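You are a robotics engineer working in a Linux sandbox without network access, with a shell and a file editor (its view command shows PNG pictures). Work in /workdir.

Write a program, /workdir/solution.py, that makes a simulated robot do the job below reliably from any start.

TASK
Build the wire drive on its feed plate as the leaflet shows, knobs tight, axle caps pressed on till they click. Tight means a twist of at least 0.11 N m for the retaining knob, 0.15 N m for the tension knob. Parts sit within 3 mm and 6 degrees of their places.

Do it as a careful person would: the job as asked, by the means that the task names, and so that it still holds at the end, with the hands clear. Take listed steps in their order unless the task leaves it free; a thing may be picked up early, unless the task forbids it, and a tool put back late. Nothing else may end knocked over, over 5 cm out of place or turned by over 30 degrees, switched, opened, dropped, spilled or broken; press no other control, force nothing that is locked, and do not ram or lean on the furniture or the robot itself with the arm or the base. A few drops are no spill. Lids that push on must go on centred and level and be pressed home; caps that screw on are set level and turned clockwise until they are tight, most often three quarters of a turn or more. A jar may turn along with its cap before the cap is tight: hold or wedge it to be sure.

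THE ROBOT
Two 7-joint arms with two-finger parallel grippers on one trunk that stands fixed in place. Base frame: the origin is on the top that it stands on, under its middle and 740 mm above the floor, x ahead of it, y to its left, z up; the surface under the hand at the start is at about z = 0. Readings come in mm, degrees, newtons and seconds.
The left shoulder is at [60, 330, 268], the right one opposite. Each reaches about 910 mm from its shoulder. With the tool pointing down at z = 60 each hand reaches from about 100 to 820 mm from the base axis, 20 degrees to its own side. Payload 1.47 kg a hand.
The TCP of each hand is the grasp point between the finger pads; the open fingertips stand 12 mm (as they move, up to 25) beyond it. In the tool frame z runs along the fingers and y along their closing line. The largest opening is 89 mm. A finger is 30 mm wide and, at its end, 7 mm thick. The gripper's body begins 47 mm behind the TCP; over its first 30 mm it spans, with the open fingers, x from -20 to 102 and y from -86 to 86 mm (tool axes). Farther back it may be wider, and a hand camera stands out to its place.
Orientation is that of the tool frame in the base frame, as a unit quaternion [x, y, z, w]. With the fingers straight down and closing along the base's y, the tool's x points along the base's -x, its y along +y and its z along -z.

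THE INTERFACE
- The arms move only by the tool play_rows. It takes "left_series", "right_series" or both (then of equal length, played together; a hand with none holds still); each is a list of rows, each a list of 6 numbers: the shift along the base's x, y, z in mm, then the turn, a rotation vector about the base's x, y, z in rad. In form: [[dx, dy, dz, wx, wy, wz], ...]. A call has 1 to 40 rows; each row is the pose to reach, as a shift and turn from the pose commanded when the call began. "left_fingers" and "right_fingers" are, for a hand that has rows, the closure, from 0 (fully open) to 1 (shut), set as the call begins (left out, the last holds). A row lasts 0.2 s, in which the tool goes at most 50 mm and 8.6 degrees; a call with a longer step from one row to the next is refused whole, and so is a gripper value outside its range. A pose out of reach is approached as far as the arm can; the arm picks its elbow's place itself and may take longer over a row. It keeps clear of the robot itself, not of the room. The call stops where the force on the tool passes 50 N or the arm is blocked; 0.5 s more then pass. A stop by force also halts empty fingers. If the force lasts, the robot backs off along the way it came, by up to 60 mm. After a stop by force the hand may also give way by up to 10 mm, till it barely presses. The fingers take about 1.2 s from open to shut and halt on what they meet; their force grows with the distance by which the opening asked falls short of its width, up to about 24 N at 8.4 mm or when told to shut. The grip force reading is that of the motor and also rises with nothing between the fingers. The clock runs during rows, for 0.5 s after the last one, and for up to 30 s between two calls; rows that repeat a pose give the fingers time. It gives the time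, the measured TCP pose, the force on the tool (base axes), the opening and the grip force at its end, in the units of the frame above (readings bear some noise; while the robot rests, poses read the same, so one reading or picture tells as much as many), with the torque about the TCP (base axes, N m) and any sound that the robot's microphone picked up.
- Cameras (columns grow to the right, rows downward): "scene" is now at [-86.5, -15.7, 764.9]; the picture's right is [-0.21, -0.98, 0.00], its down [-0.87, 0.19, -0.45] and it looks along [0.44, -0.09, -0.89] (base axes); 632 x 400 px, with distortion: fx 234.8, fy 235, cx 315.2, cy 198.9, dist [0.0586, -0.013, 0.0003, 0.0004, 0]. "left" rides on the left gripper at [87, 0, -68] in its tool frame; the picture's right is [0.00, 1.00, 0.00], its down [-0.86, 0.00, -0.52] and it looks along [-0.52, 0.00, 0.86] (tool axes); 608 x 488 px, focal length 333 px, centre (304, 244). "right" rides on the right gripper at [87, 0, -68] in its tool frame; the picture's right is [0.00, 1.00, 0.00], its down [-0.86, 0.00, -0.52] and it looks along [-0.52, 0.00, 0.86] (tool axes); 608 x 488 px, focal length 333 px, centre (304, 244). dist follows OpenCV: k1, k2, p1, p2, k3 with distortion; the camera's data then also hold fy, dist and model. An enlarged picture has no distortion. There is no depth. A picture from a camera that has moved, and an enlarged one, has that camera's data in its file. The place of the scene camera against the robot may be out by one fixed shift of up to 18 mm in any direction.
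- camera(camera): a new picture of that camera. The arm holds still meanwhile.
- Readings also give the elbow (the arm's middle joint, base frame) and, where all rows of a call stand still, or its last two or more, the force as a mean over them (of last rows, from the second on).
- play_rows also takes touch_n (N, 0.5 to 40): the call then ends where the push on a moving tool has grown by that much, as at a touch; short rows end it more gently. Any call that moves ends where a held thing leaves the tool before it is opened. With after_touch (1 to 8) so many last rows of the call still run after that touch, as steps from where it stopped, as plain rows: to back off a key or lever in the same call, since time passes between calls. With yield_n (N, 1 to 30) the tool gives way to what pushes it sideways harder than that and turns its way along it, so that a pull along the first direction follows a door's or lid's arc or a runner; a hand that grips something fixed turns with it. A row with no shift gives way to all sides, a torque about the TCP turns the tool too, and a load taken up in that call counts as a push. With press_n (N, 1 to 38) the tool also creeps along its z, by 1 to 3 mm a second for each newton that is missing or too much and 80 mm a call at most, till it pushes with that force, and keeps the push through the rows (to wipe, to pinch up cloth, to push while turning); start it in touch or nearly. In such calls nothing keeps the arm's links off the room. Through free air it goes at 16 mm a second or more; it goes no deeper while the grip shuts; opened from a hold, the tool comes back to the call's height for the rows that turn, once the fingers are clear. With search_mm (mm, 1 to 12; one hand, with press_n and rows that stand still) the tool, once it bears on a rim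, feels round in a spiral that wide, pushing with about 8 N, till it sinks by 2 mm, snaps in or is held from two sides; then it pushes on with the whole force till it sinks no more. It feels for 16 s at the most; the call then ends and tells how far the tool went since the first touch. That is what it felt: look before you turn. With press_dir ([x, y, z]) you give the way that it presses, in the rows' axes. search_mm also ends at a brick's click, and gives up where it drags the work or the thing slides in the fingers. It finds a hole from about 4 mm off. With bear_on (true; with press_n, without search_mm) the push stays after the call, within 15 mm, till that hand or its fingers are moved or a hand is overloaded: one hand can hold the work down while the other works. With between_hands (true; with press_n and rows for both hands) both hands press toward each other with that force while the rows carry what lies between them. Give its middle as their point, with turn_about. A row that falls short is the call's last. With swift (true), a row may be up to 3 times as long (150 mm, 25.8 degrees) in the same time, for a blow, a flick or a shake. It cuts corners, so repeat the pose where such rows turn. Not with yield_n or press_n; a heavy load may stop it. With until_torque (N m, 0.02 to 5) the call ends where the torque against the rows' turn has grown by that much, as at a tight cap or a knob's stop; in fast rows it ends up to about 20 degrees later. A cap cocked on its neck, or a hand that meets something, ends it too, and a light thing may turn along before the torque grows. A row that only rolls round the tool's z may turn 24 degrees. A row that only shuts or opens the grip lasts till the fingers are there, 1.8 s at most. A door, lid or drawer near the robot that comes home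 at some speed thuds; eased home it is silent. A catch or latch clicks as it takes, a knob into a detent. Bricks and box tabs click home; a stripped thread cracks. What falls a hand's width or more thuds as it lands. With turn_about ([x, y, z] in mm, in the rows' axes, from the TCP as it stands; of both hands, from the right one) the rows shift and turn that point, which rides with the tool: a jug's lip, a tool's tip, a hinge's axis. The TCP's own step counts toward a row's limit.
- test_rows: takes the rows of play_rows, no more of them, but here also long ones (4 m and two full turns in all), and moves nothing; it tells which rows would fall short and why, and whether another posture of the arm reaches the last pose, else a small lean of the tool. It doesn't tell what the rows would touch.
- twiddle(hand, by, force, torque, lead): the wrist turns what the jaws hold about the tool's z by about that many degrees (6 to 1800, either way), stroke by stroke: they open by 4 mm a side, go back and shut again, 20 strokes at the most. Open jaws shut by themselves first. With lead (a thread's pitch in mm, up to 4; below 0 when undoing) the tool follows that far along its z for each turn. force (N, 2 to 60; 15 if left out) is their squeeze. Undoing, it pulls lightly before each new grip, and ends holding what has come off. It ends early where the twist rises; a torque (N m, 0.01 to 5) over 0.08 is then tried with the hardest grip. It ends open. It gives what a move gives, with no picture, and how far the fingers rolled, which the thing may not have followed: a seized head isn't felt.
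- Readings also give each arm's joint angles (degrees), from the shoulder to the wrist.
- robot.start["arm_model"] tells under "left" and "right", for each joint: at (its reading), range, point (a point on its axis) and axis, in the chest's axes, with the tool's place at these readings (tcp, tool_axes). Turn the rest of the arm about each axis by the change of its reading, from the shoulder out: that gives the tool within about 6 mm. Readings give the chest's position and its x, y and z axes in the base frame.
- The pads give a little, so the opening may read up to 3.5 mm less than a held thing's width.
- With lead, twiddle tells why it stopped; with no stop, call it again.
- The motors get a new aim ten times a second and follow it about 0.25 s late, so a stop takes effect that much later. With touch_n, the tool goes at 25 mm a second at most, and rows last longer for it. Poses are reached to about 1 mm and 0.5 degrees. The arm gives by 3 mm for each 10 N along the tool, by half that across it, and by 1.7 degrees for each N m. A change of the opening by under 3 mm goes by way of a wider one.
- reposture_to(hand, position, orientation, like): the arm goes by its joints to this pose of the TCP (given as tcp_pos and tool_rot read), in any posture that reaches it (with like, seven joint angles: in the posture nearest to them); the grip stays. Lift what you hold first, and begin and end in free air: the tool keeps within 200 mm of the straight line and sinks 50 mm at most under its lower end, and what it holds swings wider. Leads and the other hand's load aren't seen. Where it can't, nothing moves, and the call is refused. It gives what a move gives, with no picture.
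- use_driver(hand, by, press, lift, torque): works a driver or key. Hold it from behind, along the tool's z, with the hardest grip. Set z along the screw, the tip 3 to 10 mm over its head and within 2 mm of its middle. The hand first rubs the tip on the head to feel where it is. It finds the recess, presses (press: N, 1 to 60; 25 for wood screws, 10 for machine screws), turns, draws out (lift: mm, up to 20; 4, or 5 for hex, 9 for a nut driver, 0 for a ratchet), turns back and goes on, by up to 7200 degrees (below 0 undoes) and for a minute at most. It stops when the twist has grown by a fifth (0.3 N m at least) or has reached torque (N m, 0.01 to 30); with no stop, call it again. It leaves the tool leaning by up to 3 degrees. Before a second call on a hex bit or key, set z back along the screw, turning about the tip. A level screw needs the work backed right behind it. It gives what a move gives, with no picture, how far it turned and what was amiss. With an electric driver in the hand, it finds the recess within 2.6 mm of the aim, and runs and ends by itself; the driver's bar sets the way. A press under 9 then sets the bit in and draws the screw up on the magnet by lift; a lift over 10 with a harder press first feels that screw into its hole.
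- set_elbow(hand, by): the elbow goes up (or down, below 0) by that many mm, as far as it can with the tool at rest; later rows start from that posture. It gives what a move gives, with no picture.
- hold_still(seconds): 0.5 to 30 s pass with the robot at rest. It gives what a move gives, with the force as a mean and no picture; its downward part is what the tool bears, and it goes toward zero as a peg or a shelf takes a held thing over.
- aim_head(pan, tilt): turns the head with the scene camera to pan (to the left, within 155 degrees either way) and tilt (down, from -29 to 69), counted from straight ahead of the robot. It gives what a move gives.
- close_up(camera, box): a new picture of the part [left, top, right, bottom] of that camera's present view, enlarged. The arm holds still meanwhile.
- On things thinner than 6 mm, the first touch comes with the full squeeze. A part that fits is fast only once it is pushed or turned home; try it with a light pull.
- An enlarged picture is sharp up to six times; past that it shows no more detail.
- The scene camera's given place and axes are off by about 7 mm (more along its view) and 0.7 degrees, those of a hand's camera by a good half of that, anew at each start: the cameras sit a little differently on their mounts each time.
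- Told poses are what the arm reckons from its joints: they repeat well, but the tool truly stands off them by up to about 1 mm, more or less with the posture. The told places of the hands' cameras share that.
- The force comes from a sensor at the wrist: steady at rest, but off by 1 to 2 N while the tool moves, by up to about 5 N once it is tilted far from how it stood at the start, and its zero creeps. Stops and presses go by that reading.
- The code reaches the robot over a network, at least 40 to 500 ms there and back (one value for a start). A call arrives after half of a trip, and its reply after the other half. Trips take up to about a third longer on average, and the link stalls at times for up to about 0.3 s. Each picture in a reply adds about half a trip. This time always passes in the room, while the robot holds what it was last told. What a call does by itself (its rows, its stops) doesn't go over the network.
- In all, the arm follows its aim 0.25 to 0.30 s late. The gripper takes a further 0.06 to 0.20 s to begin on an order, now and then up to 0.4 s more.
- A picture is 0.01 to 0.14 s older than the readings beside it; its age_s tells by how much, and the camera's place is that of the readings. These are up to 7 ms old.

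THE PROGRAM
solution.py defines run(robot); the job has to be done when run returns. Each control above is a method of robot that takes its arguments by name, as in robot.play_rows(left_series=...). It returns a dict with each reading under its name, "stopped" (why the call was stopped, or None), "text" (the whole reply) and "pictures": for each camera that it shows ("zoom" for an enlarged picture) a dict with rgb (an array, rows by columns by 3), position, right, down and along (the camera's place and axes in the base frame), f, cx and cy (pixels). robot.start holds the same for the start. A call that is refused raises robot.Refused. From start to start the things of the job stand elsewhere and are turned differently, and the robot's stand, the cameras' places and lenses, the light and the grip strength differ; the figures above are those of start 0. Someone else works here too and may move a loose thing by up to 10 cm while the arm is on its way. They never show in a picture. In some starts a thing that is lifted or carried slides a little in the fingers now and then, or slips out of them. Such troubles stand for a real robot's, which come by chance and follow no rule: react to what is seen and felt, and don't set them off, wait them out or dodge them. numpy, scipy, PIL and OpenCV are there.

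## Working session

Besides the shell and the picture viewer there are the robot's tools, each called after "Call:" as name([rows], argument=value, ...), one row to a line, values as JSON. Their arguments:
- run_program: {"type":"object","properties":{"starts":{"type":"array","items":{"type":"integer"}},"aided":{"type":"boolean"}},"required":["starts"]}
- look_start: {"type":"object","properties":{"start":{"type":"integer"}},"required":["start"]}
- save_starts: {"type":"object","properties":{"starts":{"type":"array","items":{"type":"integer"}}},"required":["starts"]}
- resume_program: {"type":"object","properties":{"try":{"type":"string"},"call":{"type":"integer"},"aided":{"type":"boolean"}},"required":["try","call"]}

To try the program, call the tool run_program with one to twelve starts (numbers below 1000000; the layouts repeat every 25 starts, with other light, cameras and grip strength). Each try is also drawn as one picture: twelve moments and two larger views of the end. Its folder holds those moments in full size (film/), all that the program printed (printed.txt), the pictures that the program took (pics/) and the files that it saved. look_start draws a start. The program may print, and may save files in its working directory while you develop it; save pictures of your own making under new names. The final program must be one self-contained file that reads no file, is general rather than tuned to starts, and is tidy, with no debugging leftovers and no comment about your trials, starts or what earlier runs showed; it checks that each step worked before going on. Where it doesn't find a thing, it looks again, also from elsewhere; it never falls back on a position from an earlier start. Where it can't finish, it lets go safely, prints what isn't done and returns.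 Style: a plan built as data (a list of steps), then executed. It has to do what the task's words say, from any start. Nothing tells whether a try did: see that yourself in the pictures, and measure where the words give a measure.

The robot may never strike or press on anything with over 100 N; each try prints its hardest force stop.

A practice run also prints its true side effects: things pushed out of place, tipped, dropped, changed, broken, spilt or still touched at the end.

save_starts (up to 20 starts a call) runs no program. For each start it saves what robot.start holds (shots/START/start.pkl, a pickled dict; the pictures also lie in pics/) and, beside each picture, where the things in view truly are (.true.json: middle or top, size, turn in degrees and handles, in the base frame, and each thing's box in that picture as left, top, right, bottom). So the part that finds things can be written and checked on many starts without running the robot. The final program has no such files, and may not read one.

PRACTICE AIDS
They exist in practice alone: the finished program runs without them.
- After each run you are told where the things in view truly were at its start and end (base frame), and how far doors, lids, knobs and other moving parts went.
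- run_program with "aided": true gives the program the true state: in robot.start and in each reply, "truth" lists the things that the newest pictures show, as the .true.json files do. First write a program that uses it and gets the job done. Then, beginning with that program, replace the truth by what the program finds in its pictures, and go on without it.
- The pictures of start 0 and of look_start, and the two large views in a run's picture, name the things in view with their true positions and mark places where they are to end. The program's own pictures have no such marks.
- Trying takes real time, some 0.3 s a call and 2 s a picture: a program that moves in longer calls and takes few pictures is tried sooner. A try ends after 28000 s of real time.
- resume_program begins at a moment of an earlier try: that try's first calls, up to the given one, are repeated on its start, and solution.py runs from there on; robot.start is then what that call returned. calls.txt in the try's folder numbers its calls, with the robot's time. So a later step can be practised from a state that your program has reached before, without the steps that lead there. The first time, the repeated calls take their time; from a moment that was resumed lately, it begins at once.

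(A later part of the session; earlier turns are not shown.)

```bash
cd /workdir; cat src/60_job.py
```

```text
# ---------------------------------------------------------------- the job

CARRY_HEIGHT = 118.0       # of the underside of a part in the hand
SURVEYS = ([(bearing, 420, 310, 180, 0, 22) for bearing in (65, 22, -20, -58)],
           [(bearing, 330, 330, 180, 0, 15) for bearing in (40, 0, -40, -65)])
CALIBRATION_STOPS = ((55, 70), (140, -15), (220, 70), (305, -15), (260, 40), (180, 10), (100, 40), (70, 0))
RELAXING_HEIGHT = 260.0
ATTEMPTS = 6
TWISTING_HEIGHT = 38.0     # of the fingertips over the plate, where they sweep clear of the guides
THREAD_PITCH = 1.0
SEATING_TOLERANCE = 1.8
TORQUE_MARGIN = 1.7
ORDINARY_COST = 3.0        # of a pick and a seating with room to spare
WORST_PICK = 9.0


@dataclass(eq=False)
class Load:
    """A part in a hand."""
    arm: Arm
    kind: Kind
    grip: Grip
    held: np.ndarray       # its pose in the tool's frame

    @property
    def pose(self):
        return self.arm.pose @ self.held

    @property
    def gripped(self):
        return -4.5 < self.arm.opening - self.grip.width < 2.5

    def tool_for(self, pose):
        return pose @ np.linalg.inv(self.held)


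class Job:
    def __init__(self, robot):
        readings = dict(robot.start)
        self.robot = robot
        self.arms = [Arm(robot, side, readings) for side in SHOULDERS]
        self.bench = Bench()
        self.plate = self.leaflet = None
        self.loose = []         # the parts on the bench
        self.done = []          # the steps
        self.load = None
        self.active = self.arms[0]
        self.target = None      # the low pose that the working hand is bound for

    # -------- what stands where

    def leaflet_solids(self):
        return placed(LEAFLET_SOLIDS, self.leaflet) if self.leaflet is not None else []

    def tall_solids(self, arm):
        return KEEP_OUT + self.leaflet_solids() + [other.shoulder_solid() for other in self.arms if other is not arm]

    def assembly(self):
        """The plate with the parts on it, in its own frame."""
        return PLATE_SOLIDS + [solid for step in self.done for solid in placed(step.kind.solids, step.seat)]

    def fixed_solids(self):
        return ROBOT_SOLIDS + self.leaflet_solids() + placed(self.assembly(), self.plate)

    def solids(self, but=None):
        return self.fixed_solids() + [solid for part in self.loose if part is not but for solid in part.solids]

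    def in_region(self, place):
        return abs(apply(np.linalg.inv(self.plate), place)[0]) < 580 and -60 < place[0] < 760

    def take_stock(self, views):
        """Strikes off the loose parts that these views show to be gone, and adds those that were missing."""
        for part in list(self.loose):
            ratings = [rating for view in views if (rating := rate(view, part, self.solids(part), 3.0))]
            if ratings and max(rating.score for rating in ratings) < 0.3:
                self.loose.remove(part)
        kinds = [kind for kind in KINDS if self.missing(kind) > 0]
        for part in find_parts(views, self.fixed_solids(), self.in_region):
            if part.kind in kinds and not any(overlap(part, other) for other in self.loose):
                self.loose.append(part)

    # -------- getting about

    def make_way(self, arm):
        for other in self.arms:
            if other is not arm and not other.parked:
                self.swing(other, other.unpolar(PARK))
                other.untwist()

    def travel(self, arm, goal, opening=None):
        """Takes the hand to a pose in the air above the work, with the other hand out of its way."""
        self.make_way(arm)
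        self.active = arm
        self.swing(arm, goal, opening)

    def swing(self, arm, goal, opening=None):
        if arm.pose[2, 3] < TRAVEL_HEIGHT - 5:
            arm.move(at_height(arm.pose, TRAVEL_HEIGHT))
        for path, gap in arm.routes(arm.pose, goal, self.tall_solids(arm), max(arm.opening, opening or 0)):
            if gap > 45 or arm.reaches(path):
                return arm.follow(path, opening)
        raise OutOfReach(f"the {arm.side} hand has no clear way")

    def relax(self, arm):
        if arm.twisted:
            arm.move(at_height(arm.pose, RELAXING_HEIGHT))
            arm.untwist()

    def can_visit(self, arm, pose, opening):
        """Whether the hand can get above this pose and go down to it."""
        self.make_way(arm)
        start, above = at_height(arm.pose, max(arm.pose[2, 3], TRAVEL_HEIGHT)), at_height(pose, TRAVEL_HEIGHT)
        descent = [at_height(pose, z) for z in np.linspace(TRAVEL_HEIGHT, pose[2, 3] - 2, 10)]
        for path, _ in arm.routes(start, above, self.tall_solids(arm), opening):
            return arm.reaches(thinned(path, MAX_ROWS - len(descent)) + descent)
        return False

    # -------- looking round

    def views_from(self, arm, poses):
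        """A picture from each of the poses that the arm gets to."""
        for pose in poses:
            try:
                self.travel(arm, pose, FULL_OPENING)
            except OutOfReach:
                continue
            yield arm.look()

    def survey(self):
        views = []
        for arm in self.arms:
            self.swing(arm, arm.unpolar(PARK), FULL_OPENING)
        for stops in SURVEYS:
            for arm in self.arms:
                views += self.views_from(arm, [arm.unpolar(stop) for stop in stops])
            self.plate = find_plate(views)
            if self.plate is not None:
                break
        else:
            raise Setback("the feed plate was not found")
        for view in views:
            self.bench.add(view)
        self.leaflet = self.bench.find_leaflet(self.plate)
        for arm in sorted(self.arms, key=lambda arm: -np.linalg.norm(arm.shoulder - self.plate[:2, 3])):
            self.calibrate(arm)
        if not self.working_arms():
            raise Setback("no camera could be set on the plate")
        self.take_stock([view for view in views if any(view.camera is arm.camera for arm in self.working_arms())])

    def calibrate(self, arm):
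        """Learns the camera's mount and the plate's place from views all round the plate."""
        bearing, poses, views = arm.polar(self.plate @ DOWN)[0], [], []
        for roll, aside in CALIBRATION_STOPS:
            pose = at_height(arm.unpolar((bearing, 0, 0, roll, 0, 0)), PLATE_HEIGHT + 115)
            pose[:2, 3] = self.plate[:2, 3] + aside * pose[:2, 0]
            poses.append(arm.within_reach(pose))
        for view in self.views_from(arm, poses):
            views.append(view)
            if len(views) >= 4 and (result := calibrate(views, self.plate)):
                arm.camera.mount, arm.plate = result
                self.plate = arm.plate
                return

    def working_arms(self):
        return [arm for arm in self.arms if arm.plate is not None]

    def lookouts(self, arm, place):
        """Poses from which this arm's camera sees the bench round this place."""
        bearing, radius = arm.polar(frame(place) @ DOWN)[:2]
        for roll in sorted((60, 180, 300), key=lambda roll: abs(roll - arm.polar(arm.pose)[3])):
            pose = arm.within_reach(arm.unpolar((bearing, radius, 230, roll, 0, 15)))
            for length in (0, 70, 140):
                if arm.gap([arm.backed(pose, length)], self.tall_solids(arm), FULL_OPENING) > 15:
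                    if np.linalg.norm(arm.backed(pose, length)[:2, 3] - place[:2]) < 170:
                        yield arm.backed(pose, length)
                    break

    def missing(self, kind):
        return kind.count - sum(thing.kind is kind for thing in self.loose + self.done)

    def look_round(self, kind, place, tries):
        """Looks at the bench round this place from several sides, until no part of this kind is missing."""
        for arm in sorted(self.working_arms(), key=lambda arm: arm.parked * 200 + np.linalg.norm(arm.shoulder - place[:2])):
            for view in self.views_from(arm, self.lookouts(arm, place)):
                self.bench.add(view)
                self.take_stock([view])
                tries -= 1
                if self.missing(kind) <= 0 or not tries:
                    return

    def stock(self, kind):
        """The loose parts of this kind; while there is none, the bench is searched."""
        places = apply(self.plate, [(x, 0, -PLATE_HEIGHT) for x in (0, 220, -220, 440, -440)])
        for tries, place, x in itertools.product((1, 3), places, (170, 470)):
            if parts := [part for part in self.loose if part.kind is kind]:
                return parts
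            self.look_round(kind, np.array([x, place[1], 0]), tries)
        raise Setback(f"no {kind.name} was found")

    # -------- choosing a hold

    def choose(self, parts, grips, seat_options=None):
        """The arm, part, grip and the tool's poses at the bench and at the seat that leave the most room. Or None."""
        seat_options = functools.cache(seat_options or (lambda grip: None))
        pick_options = functools.cache(
            lambda part, grip: holds(part.kind, part.pose, grip, PICK_GAP, self.solids(part) + KEEP_OUT, 1.5))
        for _ in range(12):
            least, best = np.inf, None
            for grip in sorted(grips, key=lambda grip: grip.cost):
                if grip.cost + ORDINARY_COST > least:
                    break
                for part, arm in itertools.product(parts if seat_options(grip) != [] else [], self.working_arms()):
                    options = [arm.easiest(poses) for poses in (pick_options(part, grip), seat_options(grip)) if poses is not None]
                    cost = grip.cost + sum(cost for cost, _ in options) + 1.2 * arm.parked
                    if cost < least and options[0][0] < WORST_PICK:
                        least, best = cost, (arm, part, grip, *(pose for _, pose in options))
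            if best is None:
                return None
            arm, part, grip, *poses = best
            log('   choice', arm.side, 'cost %.1f grip %.1f' % (least, grip.cost), *map(pose_text, poses))
            refused = next((pose for pose in poses if not self.can_visit(arm, pose, grip.width + 2 * PICK_GAP)), None)
            if refused is None:
                return best
            arm.refused.append(refused)
        return None

    # -------- picking up and putting down

    def pick(self, arm, part, grip, tool):
        kind, hold = part.kind, grip.tool
        part.pose = tool @ np.linalg.inv(hold)
        self.target = tool
        self.travel(arm, at_height(tool, TRAVEL_HEIGHT), grip.width + 2 * PICK_GAP)
        turning = 3.0 if kind.period else 0.0
        pose, share = measure(arm.look(), kind.edges, part.pose, (2, 2, 0, 0, 0, turning), self.solids(part), 8,
                              (-6, -3, 0, 3, 6) if kind.period else (0,))
        if share < 0.35:
            raise Missing(part)
        above = kind.height - apply(hold, (0, 0, fingertip(grip.width)))[2] + 16 * np.sin(np.radians(abs(grip.lean)))
        arm.move(raised(pose @ hold, above + 28), step=20)
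        pose, share = measure(arm.look_at(apply(pose, kind.edges[:, 0]), 6), kind.edges, pose, (1, 1, 0, 0, 0, turning),
                              self.solids(part), 3)
        if share < 0.5:
            raise Missing(part)
        part.pose = pose
        arm.move(raised(pose @ hold, above + 4), step=10)
        if arm.feel(pose @ hold, 5):
            raise Setback(f"the fingers met something beside the {kind.name}")
        arm.set_fingers(0)
        if not -4.5 < arm.opening - grip.width < 1.5:
            raise Missing(part)
        self.loose.remove(part)
        held = np.linalg.inv(arm.pose) @ pose
        held[1, 3] = np.linalg.inv(hold)[1, 3]
        pose, share = measure(arm.look_at(apply(arm.pose @ held, kind.edges[:, 0]), 4), kind.edges, arm.pose @ held,
                              (1, 1, 0, 0, 0, turning), placed(kind.solids, arm.pose @ held))
        self.load = Load(arm, kind, grip, np.linalg.inv(arm.pose) @ pose)
        arm.move(raised(arm.pose, CARRY_HEIGHT), step=25)

    def free_places(self):
        """Places on the bare bench, each with a cost for being near other things."""
        places = np.array([(x, y, 0.0) for x in range(200, 500, 20) for y in range(-500, 501, 20)])
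        around = places[:, None] + ring(45, 0)
        room = distance(self.solids() + KEEP_OUT, places + (0, 0, 5), 150.0)
        usable = (self.bench.bare(around).mean(1) > 0.7) & (room > 55)
        far = np.linalg.norm(places - self.plate[:3, 3], axis=1)
        return sorted(zip((150 / room + far / 300)[usable], places[usable]), key=lambda pair: pair[0])

    def put_down(self):
        """Sets the held part on a free place on the bench."""
        load, arm = self.load, self.load.arm
        options = []
        for cost, place in self.free_places()[:60]:
            poses = [load.tool_for(flat(*place, yaw)) for yaw in range(0, 360, 45)]
            options += zip(cost + crowding(poses, load.grip.width + 2 * PICK_GAP, self.solids(), 4.0), poses)
        for _ in range(12):
            cost, tool = arm.easiest(options)
            if np.isfinite(cost) and self.can_visit(arm, tool, load.grip.width):
                break
            arm.refused += [tool] if np.isfinite(cost) else []
        else:
            raise Setback(f"there is no place to put the {load.kind.name} down")
        self.travel(arm, raised(tool, CARRY_HEIGHT))
        arm.move(raised(tool, 45), step=25)
        arm.feel(raised(tool, -3), 4)
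        self.loose.append(Part(load.kind, at_height(flat(*load.pose[:3, 3], yaw_of(load.pose)), 0), 1.0))
        self.let_go(PICK_GAP)
        self.withdraw(arm)

    def let_go(self, gap):
        self.load.arm.set_fingers(self.load.grip.width + 2 * gap)
        self.load = None

    @staticmethod
    def withdraw(arm):
        arm.move(at_height(arm.pose, max(arm.pose[2, 3], TRAVEL_HEIGHT + 10)), step=20)

    def fetch(self, step):
        """Picks up a part in a hold that suits its seat, first shifting it if it lies awkwardly. Gives that seat."""
        kind, solids = step.kind, self.fixed_solids()
        for _ in range(3):
            parts = self.stock(kind)
            choice = self.choose(parts, [grip for grip in GRIPS[kind] if not grip.lean],
                                 lambda grip: holds(kind, self.plate @ step.seat, grip, RELEASE_GAP, solids, 0.6))
            if choice:
                arm, part, grip, pick, tool = choice
                self.pick(arm, part, grip, pick)
                self.target = tool
                return np.linalg.inv(self.plate) @ tool @ np.linalg.inv(grip.tool)
            choice = self.choose(parts, GRIPS[kind])
            if choice is None:
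                break
            self.pick(*choice)
            self.put_down()
        raise Setback(f"there is no way to hold the {kind.name}")

    # -------- fitting

    def sight(self, step, seat):
        """From one picture above the seat: where the seat is, and how the part lies in the hand."""
        load, arm, kind = self.load, self.load.arm, step.kind
        plate, part = arm.plate, load.pose
        points = np.vstack([apply(part, kind.edges[:, 0]), apply(plate @ step.seat, circle(30, step.entry - step.seat[2, 3])[:, 0])])
        view = arm.look_at(points, 5)
        solids = placed(self.assembly(), plate) + placed(kind.solids, part)
        plate, plate_share = measure(view, PLATE_EDGES, plate, (0.8, 0.8, 0.3, 0, 0, 0.1), solids, 2)
        nominal = seen = plate @ seat
        if step.on_axle:
            axle, share = measure(view, circle(3.7, 0), at_height(seen, plate[2, 3] + step.entry), (1, 1, 0, 0, 0, 0), solids, 3)
            seen = at_height(axle, seen[2, 3]) if share > 0.5 else seen
        part, share = measure(view, kind.edges, part, (1, 1, 1, 1, 1, 1 if kind.period else 0), placed(kind.solids, part), 3)
        if not load.gripped:
            raise Setback(f"the {kind.name} has slipped out")
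        load.held = np.linalg.inv(view.tool) @ part
        return nominal, seen

    def insert(self, step, seat):
        """Brings the held part down on its pin or into its socket. Gives the seat as it was seen."""
        load, arm = self.load, self.load.arm
        for attempt in range(3):
            self.travel(arm, load.tool_for(at_height(arm.plate @ seat, CARRY_HEIGHT)))
            nominal, seen = self.sight(step, seat)
            goal = raised(load.tool_for(seen), step.thread)
            lead = step.entry - step.seat[2, 3] - step.thread
            arm.move(raised(goal, lead + 9), step=12)
            arm.move(raised(goal, lead + 2), step=3)
            arm.sounds = ""
            arm.feel(at_height(arm.pose, goal[2, 3] - 2), 8, step=3)
            if attempt and arm.pose[2, 3] - goal[2, 3] > SEATING_TOLERANCE:
                arm.search()
                arm.feel(at_height(arm.pose, goal[2, 3] - 2), 8, step=3)
            for force in (16, 28) if step.click else ():
                if "snap" not in arm.sounds and arm.pose[2, 3] - goal[2, 3] < lead - 1:
                    arm.feel(raised(arm.pose, -15), force, step=2)
            log('   SHORT', step.name, round(arm.pose[2, 3] - goal[2, 3], 1), 'lateral', (arm.pose - goal)[:2, 3], arm.sounds)
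            if arm.pose[2, 3] - goal[2, 3] < SEATING_TOLERANCE and load.gripped:
                if step.on_axle:
                    arm.move(raised(frame((nominal - seen)[:3, 3]) @ goal, 0.3))
                return nominal
            arm.move(raised(arm.pose, CARRY_HEIGHT - load.pose[2, 3]), step=12)
        raise Setback(f"the {step.kind.name} does not go home")

    def tighten(self, step, seat, arm, width, turns):
        """Runs the knob down by so many turns in a light grip, then twists it until it is tight."""
        place = (*seat[:2, 3], PLATE_HEIGHT + TWISTING_HEIGHT + fingertip(width))
        arm.move(flat(*place, yaw_of(arm.pose)) @ DOWN)
        left = 360.0 * turns
        for _ in range(12):
            if left > 20:
                arm.stroke(place, -1, width + 6)
                left -= arm.stroke(place, 1, width - 3, left)
        for _ in range(5):
            arm.move(flat(*place, yaw_of(arm.pose)) @ DOWN, width + 6)
            reply = arm.call("twiddle", hand=arm.side, by=720, torque=TORQUE_MARGIN * step.torque, lead=THREAD_PITCH)
            if "rose to the torque" in (reply["stopped"] or "") and self.is_seated(step, seat, arm):
                return
        raise Setback(f"the {step.kind.name} does not get tight")

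    def is_seated(self, step, seat, arm):
        """Whether the camera, from where it is, shows the part on its seat."""
        kind = step.kind
        view = arm.look_at(apply(seat, kind.edges[:, 0]), 8)
        pose, share = measure(view, kind.edges, seat, lying_flat(kind, 1), placed(self.assembly(), arm.plate)
                              + placed(kind.solids, seat), 3, (-3, 0, 3) if kind.period else (0,))
        log('   SEATED', step.name, (pose - seat)[:2, 3], round(wrap(yaw_of(pose) - yaw_of(seat)), 1), round(share, 2))
        return (share > 0.55 and np.linalg.norm((pose - seat)[:2, 3]) < 2.2
                and abs(wrap(yaw_of(pose) - yaw_of(seat))) < 5)

    def confirm(self, step, seat, arm):
        for angle in (0, 60, 120):
            roll = arm.polar(arm.pose)[3]
            if angle:
                self.swing(arm, arm.pose @ turn("z", angle * arm.sign * np.sign(roll - 180)))
            if self.is_seated(step, seat, arm):
                return
        raise Setback(f"the {step.kind.name} is not seen on its seat")

    def fit(self, step):
        seat = self.insert(step, self.fetch(step))
        arm, width = self.load.arm, self.load.grip.width
        self.let_go(RELEASE_GAP)
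        if step.torque:
            self.tighten(step, seat, arm, width, step.thread / THREAD_PITCH - 0.8)
        self.withdraw(arm)
        if not step.torque:
            self.confirm(step, seat, arm)
        self.done.append(step)
        self.relax(arm)

    # -------- setbacks

    def empty_hand(self):
        """Leaves the working hand empty and in the air."""
        arm = self.active
        if self.load and self.load.gripped:
            arm.move(raised(arm.pose, max(0.0, CARRY_HEIGHT - self.load.pose[2, 3])), step=20)
            return self.put_down()
        self.load = None
        arm.set_fingers(min(arm.opening + 2 * RELEASE_GAP, FULL_OPENING))
        self.withdraw(arm)

    def carry_out(self, step):
        for _ in range(ATTEMPTS):
            try:
                return self.fit(step)
            except Setback as setback:
                if step in self.done:
                    return
                print(f"{step.name}: {setback}")
                place = self.active.pose[:3, 3] * (1, 1, 0)
                if not isinstance(setback, Missing) and self.target is not None:
                    self.active.refused.append(self.target) if isinstance(setback, OutOfReach) else None
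                self.empty_hand()
                if isinstance(setback, Missing):
                    self.loose.remove(setback.part)
                if not isinstance(setback, OutOfReach):
                    self.look_round(step.kind, place, 5)
        raise Setback(f"{step.name} failed {ATTEMPTS} times")

    def stand_clear(self):
        if self.load:
            with contextlib.suppress(Setback):
                self.empty_hand()
        for arm in self.arms:
            with contextlib.suppress(Setback):
                arm.move(at_height(arm.pose, max(arm.pose[2, 3], RELAXING_HEIGHT)))


def run(robot):
    job = Job(robot)
    try:
        job.survey()
        for step in PLAN:
            job.carry_out(step)
    except Setback as setback:
        print(f"Stopping: {setback}")
    job.stand_clear()
    undone = [step.name for step in PLAN if step not in job.done]
    print("Not done: " + "; ".join(undone) if undone else "The wire drive is built.")
```

```bash
cd /workdir; cat src/00_head.py src/05_solids.py src/10_vision.py
```

```text
"""Builds the four-roll wire drive on its feed plate, in the order of the leaflet.

Lengths are in mm and angles in degrees unless said otherwise; poses are 4 x 4 matrices in the base frame.
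"""
import contextlib
import functools
import itertools
from dataclasses import dataclass, field

import cv2
import numpy as np
from scipy.optimize import least_squares
from scipy.spatial.transform import Rotation


# ---------------------------------------------------------------- poses

def frame(position=(0, 0, 0), rotation=np.eye(3)):
    pose = np.eye(4)
    pose[:3, :3], pose[:3, 3] = rotation, position
    return pose


def turn(axis, degrees):
    i, j = {"x": (1, 2), "y": (2, 0), "z": (0, 1)}[axis]
    c, s = np.cos(np.radians(degrees)), np.sin(np.radians(degrees))
    pose = np.eye(4)
    pose[i, i], pose[i, j], pose[j, i], pose[j, j] = c, -s, s, c
    return pose


def flat(x, y, z, yaw=0.0):
    """An upright pose."""
    return frame((x, y, z)) @ turn("z", yaw)


def raised(pose, height):
    return frame((0, 0, height)) @ pose


def at_height(pose, z):
    return raised(pose, z - pose[2, 3])


def twist(values):
    """A shift followed by a turn, given as a rotation vector in degrees."""
    return frame(values[:3], cv2.Rodrigues(np.radians(np.asarray(values[3:6], float)))[0])


def apply(pose, points):
    return np.asarray(points, float) @ pose[:3, :3].T + pose[:3, 3]


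def yaw_of(pose):
    return np.degrees(np.arctan2(-pose[0, 1], pose[1, 1]))


def wrap(degrees, period=360.0):
    return (degrees + period / 2) % period - period / 2


# ---------------------------------------------------------------- edges of flat faces
# An edge point is three vectors: its place, the way off its face, and the way along the edge.

def circle(radius, z, x=0.0, y=0.0, hole=False):
    angles = np.linspace(0, 2 * np.pi, int(np.clip(5 * radius, 16, 64)), endpoint=False)
    out = np.column_stack([np.cos(angles), np.sin(angles), 0 * angles])
    return np.stack([radius * out + (x, y, z), -out if hole else out, np.cross((0, 0, 1), out)], axis=1)


def line(a, b, z, pitch=1.5):
    """An edge from a to b with its face on the left."""
    a, b = np.array([*a, z], float), np.array([*b, z], float)
    length = np.linalg.norm(b - a)
    along = (b - a) / length
    places = a + np.linspace(1.2, length - 1.2, max(int(length / pitch), 3))[:, None] * along
    return np.stack(np.broadcast_arrays(places, np.cross(along, (0, 0, 1)), along), axis=1)


def rectangle(x0, x1, y0, y1, z, pitch=1.5):
    corners = [(x0, y0), (x1, y0), (x1, y1), (x0, y1), (x0, y0)]
    return np.concatenate([line(a, b, z, pitch) for a, b in zip(corners, corners[1:])])


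def moved(pose, edges):
    out = edges @ pose[:3, :3].T
    out[:, 0] += pose[:3, 3]
    return out


CAMERA_IN_TOOL = frame((86.6, 0.0, -67.66), np.array([[0, -0.8559, -0.5171], [1, 0, 0], [0, -0.5171, 0.8559]]))
MIN_EDGE_SLOPE = 3.0      # grey levels per pixel
FIELD_BORDER = 64         # pixels of padding round a direction field
EDGE_REDUNDANCY = 6.0     # neighbouring edge points share their errors


# ---------------------------------------------------------------- solids

@dataclass
class Solid:
    """A box whose upright edges may be rounded, as far as a cylinder."""
    pose: np.ndarray
    half: np.ndarray
    radius: float = 0.0

    def at(self, pose):
        return Solid(pose @ self.pose, self.half, self.radius)

    def distance(self, points):
        local = np.abs((points - self.pose[:3, 3]) @ self.pose[:3, :3]) - self.half
        x, y, z = local[..., 0] + self.radius, local[..., 1] + self.radius, local[..., 2]
        side = np.hypot(np.maximum(x, 0), np.maximum(y, 0)) + np.minimum(np.maximum(x, y), 0) - self.radius
        return np.hypot(np.maximum(side, 0), np.maximum(z, 0)) + np.minimum(np.maximum(side, z), 0)

    def skin(self, pitch):
        """Points on the surface."""
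        axes = [np.linspace(-1, 1, int(np.ceil(2 * h / pitch)) + 1) for h in self.half]
        unit = np.stack(np.meshgrid(*axes), -1).reshape(-1, 3)
        unit = unit[np.abs(unit).max(1) == 1]
        if self.radius:
            flat_part = unit[:, :2]
            flat_part *= (np.abs(flat_part).max(1) / np.maximum(np.linalg.norm(flat_part, axis=1), 1e-9))[:, None]
        return apply(self.pose, unit * self.half)


def box(x0, x1, y0, y1, z0, z1):
    low, high = np.array([x0, y0, z0], float), np.array([x1, y1, z1], float)
    return Solid(frame((low + high) / 2), np.abs(high - low) / 2)


def post(radius, z0, z1, x=0.0, y=0.0):
    return Solid(frame((x, y, (z0 + z1) / 2)), np.array([radius, radius, abs(z1 - z0) / 2]), radius)


def placed(solids, pose):
    return [solid.at(pose) for solid in solids]


def distance(solids, points, limit=40.0):
    """How far each point is from the nearest solid, up to the limit."""
    points = np.asarray(points, float)
    out = np.full(points.shape[:-1], limit)
    low, high = points.reshape(-1, 3).min(0) - limit, points.reshape(-1, 3).max(0) + limit
    for solid in solids:
        extent, middle = np.abs(solid.pose[:3, :3]) @ solid.half, solid.pose[:3, 3]
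        if (middle + extent > low).all() and (middle - extent < high).all():
            out = np.minimum(out, solid.distance(points))
    return out


def hidden(solids, points, eye):
    """Which points have a solid between them and the eye."""
    start, towards = np.asarray(points, float), eye - np.asarray(points, float)
    blocked = np.zeros(len(start), bool)
    first = 2.0 / np.linalg.norm(towards, axis=1)
    for solid in solids:
        origin, ray = (start - solid.pose[:3, 3]) @ solid.pose[:3, :3], towards @ solid.pose[:3, :3] + 1e-9
        bounds = np.sort([(-solid.half - origin) / ray, (solid.half - origin) / ray], axis=0)
        enter, leave = np.maximum(bounds[0].max(1), first), np.minimum(bounds[1].min(1), 0.95)
        if solid.radius:
            nearest = np.clip(-(origin * ray)[:, :2].sum(1) / (ray[:, :2] ** 2).sum(1), enter, leave)
            enter[np.linalg.norm((origin + nearest[:, None] * ray)[:, :2], axis=1) > solid.radius] = np.inf
        blocked |= enter < leave
    return blocked


# ---------------------------------------------------------------- the gripper, in its tool frame

FULL_OPENING = 88.8


def fingertip(opening):
    """How far the fingertips stand beyond the TCP: they swing on links 55 mm long."""
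    return np.sqrt(55.0 ** 2 - (opening / 2 - 8.94) ** 2) - 29.7


def fingers(opening, margin=0.0):
    tip, sections = fingertip(opening), []
    for side in (-1, 1):
        for low, high, thick, wide in ((0, 11, 7, 16), (11, 42, 14, 16), (42, 52, 22, 16), (52, 62, 37, 9), (62, 90, 58, 9)):
            outer = min(opening / 2 + thick, 86) + margin
            sections.append(box(-wide - margin, wide + margin, side * (opening / 2 - margin), side * outer,
                                tip - high, tip - low + margin))
    return sections


HAND_BODY = [box(-28, 28, -60, 60, -150, -47), box(20, 103, -26, 26, -110, -47), post(46, -260, -150)]


# ---------------------------------------------------------------- pictures

OTHER, WOOD, RED, ORANGE, YELLOW, GREEN, BLUE, LIGHT, DARK = range(9)


@dataclass
class Camera:
    """What has been learnt about a hand camera."""
    mount: np.ndarray = field(default_factory=lambda: np.zeros(6))    # its correction: shift and turn in its own axes
    wood: np.ndarray = field(default_factory=lambda: np.array([0.28, -0.37, 4.75]))    # the bench's log colour in it


def classify(image, camera):
    """Names each pixel's colour, judged against the wood of the bench."""
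    red, green, blue = cv2.split(np.log(image + 8))
    tint = np.dstack([red - green, blue - green, green])
    woody = (np.abs(tint - (0.3, -0.39, 4.8)) < (0.15, 0.17, 0.8)).all(2)
    if woody.mean() > 0.08:
        camera.wood = np.median(tint[woody][::7], axis=0)
    a, b, light = cv2.split((tint - camera.wood - (-0.23, 0.31, 0)).astype(np.float32))
    strength, hue = np.hypot(a, b), np.degrees(np.arctan2(b, a))
    tests = {WOOD: np.hypot(a - 0.23, b + 0.31) < 0.14,
             RED: (np.abs(hue) < 22) & (strength > 0.4),
             ORANGE: (hue > -66) & (hue <= -22) & (strength > 0.64),
             YELLOW: (hue > -112) & (hue <= -66) & ((strength > 0.64) | ((strength > 0.2) & (light > 0.2) & (hue < -74))),
             GREEN: (hue > -175) & (hue <= -112) & (strength > 0.3),
             BLUE: (hue > 100) & (hue < 170) & (strength > 0.28),
             LIGHT: (strength < 0.2) & (light >= -0.05),
             DARK: (strength < 0.2) & (light < -0.05)}
    return np.select(list(tests.values()), list(tests), OTHER).astype(np.uint8)


class View:
    """A picture from a hand camera, with the fingers that stand in it."""

    def __init__(self, picture, camera, opening=FULL_OPENING):
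        self.rgb = np.ascontiguousarray(np.asarray(picture["rgb"])[..., :3])
        self.smooth = cv2.GaussianBlur(self.rgb.astype(np.float32), (0, 0), 0.8)
        self.colours = classify(self.smooth, camera)
        self.f = float(picture["f"])
        self.centre = np.array([picture["cx"], picture["cy"]], float) - 0.5
        axes = np.column_stack([picture["right"], picture["down"], picture["along"]])
        self.told = frame(picture["position"], Rotation.from_matrix(axes).as_matrix())
        self.tool = self.told @ np.linalg.inv(CAMERA_IN_TOOL)
        self.fingers = placed(fingers(opening, 1.0), self.tool)
        self.camera = camera
        self.fields = {}

    def pose(self, mount=None):
        return self.told @ twist(self.camera.mount if mount is None else mount)

    @property
    def eye(self):
        return self.pose()[:3, 3]

    def project(self, points, mount=None):
        pose = self.pose(mount)
        local = (np.asarray(points, float) - pose[:3, 3]) @ pose[:3, :3]
        return self.centre + self.f * local[..., :2] / np.maximum(local[..., 2:], 1.0)

    def on_level(self, pixels, z):
        """Where the rays through these pixels meet the height z."""
        pose = self.pose()
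        rays = (np.asarray(pixels, float) - self.centre) / self.f @ pose[:3, :2].T + pose[:3, 2]
        return pose[:3, 3] + rays * ((z - pose[2, 3]) / np.minimum(rays[..., 2:], -1e-3))

    def scale(self, point):
        """Pixels per mm at this point."""
        pose = self.pose()
        return self.f / max((np.asarray(point) - pose[:3, 3]) @ pose[:3, 2], 1.0)

    def inside(self, pixels, margin=0.0):
        size = np.array(self.rgb.shape[1::-1]) - 1
        return ((pixels >= margin) & (pixels <= size - margin)).all(-1)

    def sees(self, points, solids=()):
        return self.inside(self.project(points), 3) & ~hidden(self.fingers + list(solids), points, self.eye)

    def colour_at(self, points):
        pixels = np.round(self.project(points)).astype(int)
        inside = self.inside(pixels)
        pixels[~inside] = 0
        return np.where(inside, self.colours[pixels[..., 1], pixels[..., 0]], OTHER)

    def silhouette(self, solids):
        mask, pose = np.zeros(self.colours.shape, np.uint8), self.pose()
        for solid in solids:
            points = solid.skin(solid.radius / 2 if solid.radius else 60.0)
            points = points[(points - pose[:3, 3]) @ pose[:3, 2] > 8]
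            if len(points) > 2:
                hull = cv2.convexHull(np.round(self.project(points) * 4).astype(np.int32))
                cv2.fillConvexPoly(mask, hull, 1, shift=2)
        return mask > 0

    def directions(self, shrink):
        if shrink not in self.fields:
            small = cv2.resize(self.rgb, None, fx=shrink, fy=shrink, interpolation=cv2.INTER_AREA)
            self.fields[shrink] = np.pad(direction_field(small), FIELD_BORDER)
        return self.fields[shrink]

    def sample(self, pixels, image=None):
        image = self.smooth if image is None else image
        flat = np.asarray(pixels, np.float32).reshape(-1, 2)
        padded = np.pad(flat, ((0, -len(flat) % 256 or 256), (0, 0))).reshape(-1, 256, 2)
        out = cv2.remap(image, padded, None, cv2.INTER_LINEAR, borderMode=cv2.BORDER_REPLICATE)
        return out.reshape((-1,) + image.shape[2:])[:len(flat)].reshape(np.shape(pixels)[:-1] + image.shape[2:])


def edge_normals(view, edges, mount=None):
    """Pixels of edge points, the unit normals that lead off their face, and pixels per mm along those."""
    pixels, outward, along = view.project([edges[:, 0] + step for step in (0, 0.1 * edges[:, 1], 0.1 * edges[:, 2])], mount)
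    outward, along = (outward - pixels) / 0.1, along - pixels
    normals = along[:, ::-1] * [1, -1] / (np.linalg.norm(along, axis=1, keepdims=True) + 1e-9)
    scale = (normals * outward).sum(1)
    return pixels, normals * np.where(scale < 0, -1, 1)[:, None], np.abs(scale)


def match_edges(view, edges, mount, reach):
    """Walks off the face at each edge point and finds the first clear change of colour within `reach` mm."""
    pixels, normals, scale = edge_normals(view, edges, mount)
    span = np.maximum(reach * scale, 2.0)
    count = int(np.ceil(span.max())) + 2
    steps = np.arange(-count, count + 1.0)
    line = pixels[:, None] + steps[:, None] * normals[:, None]
    side = (normals[:, ::-1] * [1, -1])[:, None]
    colours = sum(view.sample(line + k * side) for k in (-1.2, 0.0, 1.2)) / 3
    slope = np.linalg.norm(colours[:, 2:] - colours[:, :-2], axis=2) / 2
    middle, near = slope[:, 1:-1], np.abs(steps[2:-2]) <= span[:, None]
    floor = np.maximum(MIN_EDGE_SLOPE, 0.22 * (middle * near).max(1, keepdims=True))
    peaks = near & (middle >= slope[:, :-2]) & (middle > slope[:, 2:]) & (middle > floor)
    first, rows = peaks.argmax(1), np.arange(len(edges))
    a, b, c = (slope[rows, first + k] for k in range(3))
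    offset = steps[2:-2][first] + np.clip(0.5 * (a - c) / np.minimum(a - 2 * b + c, -1e-6), -0.5, 0.5)
    found = peaks.any(1) & view.inside(pixels, 3)
    return pixels + offset[:, None] * normals, normals, scale, found


def fit_edges(sightings, start, spread, reaches=(2.5, 1.8, 1.2, 0.8)):
    """Adjusts parameters until model edges lie on picture edges.

    Each sighting is (view, model); model(parameters) gives (edges in the base frame, camera correction or None).
    `spread` says how far each parameter may be from `start`.
    Returns the parameters and, for each sighting, which of its edge points were confirmed.
    """
    start, spread = np.asarray(start, float), np.asarray(spread, float)
    x = start.copy()
    for reach in reaches:
        matches = [match_edges(view, *model(x), reach) for view, model in sightings]
        scale = np.concatenate([m[2] for m in matches])
        found = np.concatenate([m[3] for m in matches])
        noise = np.maximum(0.2 * reach * scale, 0.5)

        def misses(parameters):
            out = []
            for (view, model), (pixels, normals, _, _) in zip(sightings, matches):
                edges, mount = model(parameters)
                out.append(((view.project(edges[:, 0], mount) - pixels) * normals).sum(1))
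            return np.concatenate(out)

        miss = misses(x)
        slopes = np.column_stack([(misses(x + 1e-3 * d) - miss) / 1e-3 for d in np.diag(spread)])
        step = np.zeros(len(x))
        for widen in (4, 3, 2, 1.5, 1, 1, 1, 1):
            left = (miss + slopes @ step) / (widen * noise)
            weight = found / (1 + left ** 2) ** 2 / noise ** 2 / EDGE_REDUNDANCY
            step = -np.linalg.solve((slopes.T * weight) @ slopes + np.eye(len(x)),
                                    (slopes.T * weight) @ miss + (x - start) / spread)
        x = x + step * spread
    confirmed = found & (np.abs(misses(x)) < np.maximum(0.45 * scale, 0.9))
    return x, np.split(confirmed, np.cumsum([len(m[3]) for m in matches])[:-1])


def direction_field(rgb):
    """The direction of the colour change at each pixel, as a complex number of doubled angle and length below 1."""
    image = cv2.GaussianBlur(rgb.astype(np.float32), (0, 0), 0.7)
    dx, dy = (cv2.Sobel(image, cv2.CV_32F, *d, scale=0.125) for d in ((1, 0), (0, 1)))
    xx, yy, xy = (dx * dx).sum(2), (dy * dy).sum(2), (dx * dy).sum(2)
    return ((xx - yy + 2j * xy) / (xx + yy + 60.0)).astype(np.complex64)


def search_edges(view, edges, poses, radius, resolution=1.3):
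    """Slides the edges, in each of the poses, over the picture by up to `radius` mm. Gives the best pose and its score."""
    middle = edges[:, 0].mean(0)
    anchor = apply(poses[0], middle)
    shrink = 1 / max(1.0, np.round(2 * view.scale(anchor) / resolution) / 2)
    field = view.directions(shrink)
    reach = min(int(np.ceil(radius * view.scale(anchor) * shrink)), FIELD_BORDER)
    side = 2 * reach + 1
    best = (-1.0, poses[0])
    for pose in poses:
        pixels, normals, _ = edge_normals(view, moved(pose, edges))
        corners = np.round((pixels + 0.5) * shrink - 0.5).astype(int) - reach + FIELD_BORDER
        usable = view.inside(pixels) & (corners >= 0).all(1) & (corners + side <= field.shape[::-1]).all(1)
        if not usable.any():
            continue
        windows = np.lib.stride_tricks.sliding_window_view(field, (side, side))[corners[usable, 1], corners[usable, 0]]
        wanted = ((normals[usable, 0] - 1j * normals[usable, 1]) ** 2).astype(np.complex64)
        scores = (wanted @ windows.reshape(len(wanted), -1)).real / max(usable.sum(), 0.6 * len(edges))
        if scores.max() > best[0]:
            row, column = divmod(scores.argmax(), side)
            here = apply(pose, middle)
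            there = view.on_level(view.project(here) + (np.array([column, row]) - reach) / shrink, here[2])
            best = (float(scores.max()), frame(there - here) @ pose)
    return best[1], best[0]
```

```bash
cd /workdir; cat src/20_parts.py src/30_find.py
```

```text
# ---------------------------------------------------------------- the kit
# A part's own frame lies in its underside, on the axis by which it is fitted, with z up.

@dataclass(eq=False)
class Kind:
    name: str
    count: int
    colour: int
    period: float          # the turn after which it looks the same; 0 for round parts
    edges: np.ndarray      # the borders of its top faces
    patch: np.ndarray      # points on its top face that show its colour
    solids: list

    @property
    def height(self):
        return max(solid.pose[2, 3] + solid.half[2] for solid in self.solids)


def ring(radius, z):
    return circle(radius, z)[::2, 0]


def grid(x0, x1, y0, y1, z):
    return np.array([(x, y, z) for x in np.linspace(x0, x1, 5) for y in np.linspace(y0, y1, 3)])


def guide(name, colour, period, noses):
    return Kind(name, 1, colour, period, rectangle(-7.1, 7.1, -5.1, 5.1, 36, 0.8), grid(-4, 4, -2, 2, 36),
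                [box(-8, 8, -6, 6, 0, 36), box(*noses, -3, 3, 15, 21)])


LEVER = Kind("pressure lever", 2, RED, 360,
             np.concatenate([rectangle(-35.8, 41.2, -8.1, 8.1, 10), circle(4.3, 10, hole=True),
                             circle(3.5, 10, -26, hole=True), circle(3.7, 34, 31.1)]),
             grid(-18, -8, -4, 4, 10), [box(-37.8, 43.2, -10, 10, 0, 10), post(5, 10, 34, 31.1)])
INLET = guide("inlet guide", ORANGE, 360, (0, 24))
CENTRE = guide("centre guide", LIGHT, 180, (-13, 13))
OUTLET = guide("outlet guide", YELLOW, 360, (0, 24))
GEAR = Kind("carrier gear", 2, DARK, 0, np.concatenate([circle(18, 10), circle(5.8, 10, hole=True)]),
            ring(12, 10), [post(19.5, 0, 10)])
PINION = Kind("motor pinion", 1, LIGHT, 0, np.concatenate([circle(8.95, 25), circle(4.35, 25, hole=True)]),
              ring(6.7, 25), [post(16.5, 0, 10), post(9, 10, 25)])
DRIVE_ROLLER = Kind("drive roller", 2, YELLOW, 0, np.concatenate([circle(19.4, 16), circle(5.8, 16, hole=True)]),
                    ring(13, 16), [post(20, 0, 16)])
PRESSURE_ROLLER = Kind("pressure roller", 2, LIGHT, 0,
                       np.concatenate([circle(19.4, 16), circle(13.9, 16, hole=True), circle(8, 16)]),
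                       ring(16.7, 16), [post(20, 0, 16)])
CAP = Kind("axle cap", 2, GREEN, 0, circle(8, 14), ring(4, 14), [post(9, 0, 14)])
RETAINING_KNOB = Kind("retaining knob", 2, DARK, 0, circle(12.7, 16), ring(7, 16), [post(13.5, 0, 16)])
TENSION_KNOB = Kind("tension knob", 2, BLUE, 0, circle(10.1, 40), ring(5, 40), [post(8, 0, 22), post(12, 22, 40)])
GUARD = Kind("gear guard", 1, YELLOW, 360,
             np.concatenate([rectangle(-40, 40, -8, 8, 30), circle(4.3, 30, -30, hole=True),
                             circle(4.3, 30, 30, hole=True), line((12, 11), (12, 37.8), 29.5),
                             line((12, 37.8), (-12, 37.8), 29.5), line((-12, 37.8), (-12, 11), 29.5)]),
             grid(-18, 18, -4, 4, 30), [box(-42, 42, -10, 10, 0, 30), box(-12, 12, 10, 38, 27, 29.5)])
KINDS = [LEVER, INLET, CENTRE, OUTLET, GEAR, PINION, DRIVE_ROLLER, PRESSURE_ROLLER, CAP, RETAINING_KNOB,
         TENSION_KNOB, GUARD]

# The plate's frame lies in the middle of its top: x runs to TO TORCH, y to the motor.
PLATE_HEIGHT = 50.0
SHAFT, MOTOR_SHAFT, PIVOT, STUD, GUARD_PIN = (32, -1.6), (0, -20), (63.1, 39.8), (89.1, 39.8), (30, -51)
AXLE, WIRE_LINE, OUTER_SOCKET = (32, 39.8), 19.3, 75.0
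PINS = [(side * x, y, height, radius, top)
        for (x, y), height, radius, top in ((SHAFT, 36.2, 3, 1.95), (PIVOT, 15.7, 4, 2.75), (STUD, 21.8, 3, 1.9),
                                            (GUARD_PIN, 17.7, 4, 2.75))
        for side in (-1, 1)] + [(*MOTOR_SHAFT, 19.6, 4, 2.75)]
PLATE_RIM = rectangle(-109.9, 109.9, -62.9, 62.9, 0, 3)
PLATE_OUTLINE = np.concatenate([PLATE_RIM] + [circle(5, 0.4, x, -53, hole=True) for x in (-100, 100)])
PLATE_EDGES = np.concatenate([PLATE_OUTLINE] + [circle(top, height, x, y) for x, y, height, _, top in PINS])
PLATE_SOLIDS = ([box(-112, 112, -65, 65, -PLATE_HEIGHT, 0), box(-21, 21, 65, 143, -PLATE_HEIGHT, -7)]
                + [post(radius, 0, height, x, y) for x, y, height, radius, _ in PINS]
                + [post(5, 0, 25.5, side * SHAFT[0], SHAFT[1]) for side in (-1, 1)]
                + [box(x - 11, x + 11, WIRE_LINE - 9, WIRE_LINE + 9, 0, 10) for x in (-OUTER_SOCKET, 0, OUTER_SOCKET)])


# The leaflet's frame lies in the middle of its foot, with y leading away behind it.
LEAFLET_HALF_WIDTH = 213.0
LEAFLET_SOLIDS = [box(-LEAFLET_HALF_WIDTH, LEAFLET_HALF_WIDTH, 0, 305, -8, 0).at(turn("x", 60)),
                  box(-LEAFLET_HALF_WIDTH, LEAFLET_HALF_WIDTH, 40, 170, 0, 70)]
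SHOULDERS = {"left": np.array([60.0, 330.0]), "right": np.array([60.0, -330.0])}
ROBOT_SOLIDS = ([post(radius, 0, top, *place) for place in SHOULDERS.values() for radius, top in ((64, 12), (50, 330))]
                + [post(51, 0, 60), box(-90, 35, -28, 28, 0, 330)])
KEEP_OUT = [post(65, 0, 345, *place) for place in SHOULDERS.values()] + ROBOT_SOLIDS[-2:]


# ---------------------------------------------------------------- finding things

@dataclass(eq=False)
class Part:
    kind: Kind
    pose: np.ndarray
    score: float = 0.0

    @property
    def solids(self):
        return placed(self.kind.solids, self.pose)

    @property
    def place(self):
        return self.pose[:3, 3]


def blobs(view, mask, z, smallest, largest):
    """The middle, at height z, and the radius of each patch of the mask whose area in mm2 is in this range."""
    count, _, stats, middles = cv2.connectedComponentsWithStats(mask.astype(np.uint8))
    for index in range(1, count):
        middle = view.on_level(middles[index], z)
        scale = view.scale(middle)
        if smallest < stats[index, cv2.CC_STAT_AREA] / scale ** 2 < largest and scale > 0.45:
            yield middle, max(stats[index, 2:4]) / scale / 2


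def find_plate(views):
    """The plate's pose from its outline and its two screws, or None."""
    best = (None, 0.5)
    for view in views:
        grey = np.isin(view.colours, (LIGHT, DARK)) & ~view.silhouette(view.fingers + ROBOT_SOLIDS)
        grey = cv2.morphologyEx(grey.astype(np.uint8), cv2.MORPH_OPEN, np.ones((9, 9)))
        for middle, _ in blobs(view, grey, PLATE_HEIGHT, 9000, 45000):
            pose, _ = search_edges(view, PLATE_OUTLINE, [flat(*middle, yaw) for yaw in range(-180, 0, 3)], 45, 0.5)
            for flip in (0, 180):
                start = pose @ turn("z", flip)
                for span, radius in ((4, 12), (1, 4)):
                    turns = [start @ turn("z", a) for a in np.linspace(-span, span, 7)]
                    start, score = search_edges(view, PLATE_EDGES, turns, radius)
                screws = apply(start, [(-100, -53, 2), (100, -53, 2)])
                score += 0.1 * (view.colour_at(screws) == DARK)[view.sees(screws)].sum()
                if score > best[1]:
                    best = (start, score)
    return best[0]


class Bench:
    """A map of where bare wood has been seen."""
    CELL, ORIGIN, SHAPE = 4.0, np.array([-100.0, -1000.0]), (250, 500)

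    def __init__(self):
        self.cells = np.stack(np.meshgrid(*map(np.arange, self.SHAPE), indexing="ij"), -1) * self.CELL + self.ORIGIN
        self.wood = np.zeros(self.SHAPE, bool)

    def add(self, view):
        bare = cv2.erode((view.colours == WOOD).astype(np.uint8), np.ones((3, 3))).astype(np.float32)
        pixels = view.project(np.dstack([self.cells, np.zeros(self.SHAPE)]))
        self.wood |= view.inside(pixels) & (view.sample(pixels, bare) > 0.5)

    def bare(self, points):
        index = np.clip(np.round((points[..., :2] - self.ORIGIN) / self.CELL).astype(int), 0, np.array(self.SHAPE) - 1)
        return self.wood[index[..., 0], index[..., 1]]

    def find_leaflet(self, plate):
        """The leaflet's foot: a straight border of the wood, somewhere behind the plate."""
        along = np.linspace(-1, 1, 22) * (LEAFLET_HALF_WIDTH - 8)
        covered = [(x, y, 0) for x in along for y in (5, 15)]
        free = ([(x, y, 0) for x in along for y in (-5, -15)]
                + [(side * (LEAFLET_HALF_WIDTH + x), 6, 0) for side in (-1, 1) for x in (8, 16, 24, 32)])
        places = apply(plate, [(x, y, 0) for x in range(-200, 201, 5) for y in range(150, 451, 3)])[:, :2]
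        best = (-np.inf, None)
        for yaw in yaw_of(plate) + np.arange(-30, 30.1, 1.0):
            front, back = (self.bare(places[:, None] + apply(turn("z", yaw), p)[:, :2]).sum(1) for p in (free, covered))
            index = (front - back).argmax()
            best = max(best, (front[index] - back[index], flat(*places[index], 0, yaw)), key=lambda pair: pair[0])
        return best[1] if best[0] > 0.4 * len(free) else None


def turnings(kind, pose, step=5.0):
    """The part's poses at all distinct turns about the middle of its top."""
    middle = frame(kind.edges[:, 0].mean(0) * (1, 1, 0))
    period = 180 if kind in (INLET, OUTLET) else kind.period
    return [pose @ middle @ turn("z", yaw) @ np.linalg.inv(middle) for yaw in np.arange(0, max(period, 1), step)]


def colour_share(view, kind, pose, solids=()):
    """How much of the part's visible top has the colour that it should have; glare makes any colour paler."""
    points = apply(pose, kind.patch)
    colours = view.colour_at(points)[view.sees(points, solids)]
    pale = {YELLOW: 0.6, DARK: 0.5}.get(kind.colour, 0.0) * (colours == LIGHT)
    shaded = (0.9 if kind is PRESSURE_ROLLER else 0.0) * (colours == DARK)
    return float(np.mean((colours == kind.colour) + pale + shaded)) if len(colours) else 0.0


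def nose_evidence(view, part, solids=()):
    """Above 0 where a guide's nose shows on the side on which its pose has it, below 0 for the other side."""
    total = 0.0
    for side in (1, -1):
        points = apply(part.pose, [(side * x, 0, 19) for x in range(11, 23)])
        seen = view.sees(points, list(solids) + [box(-10, 10, -8, 8, 0, 38).at(part.pose)])
        total += side * (np.isin(view.colour_at(points), (ORANGE, YELLOW))[seen] - 0.4).sum()
    return total


def rate(view, part, solids, radius, turns=(0,)):
    """The part's best pose nearby in this view with its score, or None where too little of it is in view."""
    kind = part.kind
    seen = view.sees(apply(part.pose, kind.edges[:, 0]), solids)
    if seen.mean() < 0.45 or view.scale(part.place) < 0.55:
        return None
    pose, score = search_edges(view, kind.edges[seen], [part.pose @ turn("z", a) for a in turns], radius)
    return Part(kind, pose, score * colour_share(view, kind, pose, solids))


def candidates(view, kinds, solids, level=0.0):
    """Upright parts that patches of colour in this view might be."""
    free = ~view.silhouette(view.fingers + solids)
    for kind in kinds:
        top = kind.edges[:, 0].mean(0)
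        size = np.ptp(kind.edges[:, 0, :2], axis=0)
        mask = np.isin(view.colours, (LIGHT, DARK) if kind is PRESSURE_ROLLER else kind.colour) & free
        for middle, radius in blobs(view, mask, level + top[2], 0.2 * size.prod(), 6 * size.prod() + 900):
            start = frame(middle - top)
            pose, score = search_edges(view, kind.edges, turnings(kind, start), max(8.0, radius - size.min() / 4))
            part = Part(kind, pose, score * colour_share(view, kind, pose, solids))
            if part.score > 0.35:
                yield part


def overlap(a, b):
    def probes(part):
        return np.vstack([[solid.pose[:3, 3], *solid.skin(4.0)] for solid in part.solids])

    return np.linalg.norm(a.place - b.place) < 100 and min(distance(a.solids, probes(b)).min(),
                                                           distance(b.solids, probes(a)).min()) < -1.5


def find_parts(views, solids, region):
    """The upright loose parts that these views agree on, the surest first."""
    guesses = []
    found = [part for view in views for part in candidates(view, KINDS, solids) if region(part.place)]
    for part in sorted(found, key=lambda part: -part.score):
        if not any(other.kind is part.kind and np.linalg.norm(other.place - part.place) < 6 for other in guesses):
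            guesses.append(part)
    for part in guesses:
        ratings = [rating for view in views if (rating := rate(view, part, solids, 4.0))]
        scores = sorted((rating.score for rating in ratings), reverse=True)[:max(2, len(ratings) * 2 // 3)]
        part.score = (1 + 0.1 * np.log(len(part.kind.edges) / 40)) * sum(scores) / (len(scores) + 0.15)
        if part.kind in (INLET, OUTLET) and sum(nose_evidence(view, part, solids) for view in views) < 0:
            part.pose = part.pose @ turn("z", 180)
    parts = []
    for part in sorted(guesses, key=lambda part: -part.score):
        if part.score > 0.45 and not any(overlap(part, other) for other in parts):
            view = max(views, key=lambda view: view.scale(part.place) * view.sees(apply(part.pose, part.kind.edges[:, 0]), solids).mean() ** 2)
            pose, share = measure(view, part.kind.edges, part.pose, lying_flat(part.kind, 2), solids, 3, (-4, -2, 0, 2, 4))
            parts.append(Part(part.kind, pose if share > 0.5 else part.pose, part.score))
    return parts


# ---------------------------------------------------------------- measuring things

def lying_flat(kind, doubt):
    """The doubt in the pose of a part that stands on a level surface."""
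    return doubt, doubt, 0, 0, 0, 3.0 if kind.period else 0


def measure(view, edges, pose, spread, solids=(), radius=0.0, turns=(0,), reaches=(1.8, 1.2, 0.8, 0.6)):
    """Fits the pose of a thing that is roughly known. Gives it with the share of its visible edges that agree.

    `spread` is the doubt in its three shifts and three turns, along the axes of the base.
    """
    edges = edges[view.sees(apply(pose, edges[:, 0]), solids)]
    if len(edges) < 8:
        return pose, 0.0
    if radius:
        pose, _ = search_edges(view, edges, [pose @ turn("z", a) for a in turns], radius, 2.5)
    middle = frame(apply(pose, edges[:, 0].mean(0)))

    def adjusted(values):
        return middle @ twist(values) @ np.linalg.inv(middle) @ pose

    values, (confirmed,) = fit_edges([(view, lambda x: (moved(adjusted(x), edges), None))], np.zeros(6),
                                     np.maximum(spread, 1e-3), reaches)
    return adjusted(values), float(confirmed.mean())


def calibrate(views, plate):
    """The camera's mount and the plate's pose, from views of the bare plate from several sides. Or None."""
    marks, sightings = np.array([(x, y, z) for x in (-100, 100) for y in (-60, 60) for z in (0, 20)]), []
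    for view in views:
        solids = placed(PLATE_SOLIDS, plate)
        edges = PLATE_EDGES[view.sees(apply(plate, PLATE_EDGES[:, 0]), solids)]
        pose, _ = max((search_edges(view, edges, [raised(plate, z) @ turn("z", a) for a in np.arange(-2, 2.1)], 20, 1.0)
                       for z in range(-12, 13, 4)), key=lambda pair: pair[1])
        for model, reaches in ((PLATE_RIM, (7, 6, 5, 4, 3)), (PLATE_EDGES, (2.5, 1.8, 1.2))):
            pose, share = measure(view, model, pose, (4, 4, 4, 0.7, 0.7, 1), placed(PLATE_SOLIDS, pose), reaches=reaches)
        if share > 0.55:
            edges = PLATE_EDGES[view.sees(apply(pose, PLATE_EDGES[:, 0]), placed(PLATE_SOLIDS, pose))]
            sightings.append((view, edges, view.project(apply(pose, marks))))
    if len(sightings) < 3:
        return None

    def plate_of(x):
        return plate @ flat(x[6], x[7], 0, x[8])

    spread = np.array([5, 5, 7, 0.6, 0.6, 0.6, 10, 10, 2])
    rough = least_squares(lambda x: np.concatenate(
        [(view.project(apply(plate_of(x), marks), x[:6]) - pixels).ravel() for view, _, pixels in sightings] + [x / spread]),
        np.zeros(9), loss="soft_l1").x
    x, confirmed = fit_edges([(view, lambda x, edges=edges: (moved(plate_of(x), edges), x[:6]))
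                              for view, edges, _ in sightings], rough, spread, (3, 2.5, 1.8, 1.2, 1.0))
    return (x[:6], plate_of(x)) if np.concatenate(confirmed).mean() > 0.55 else None
```

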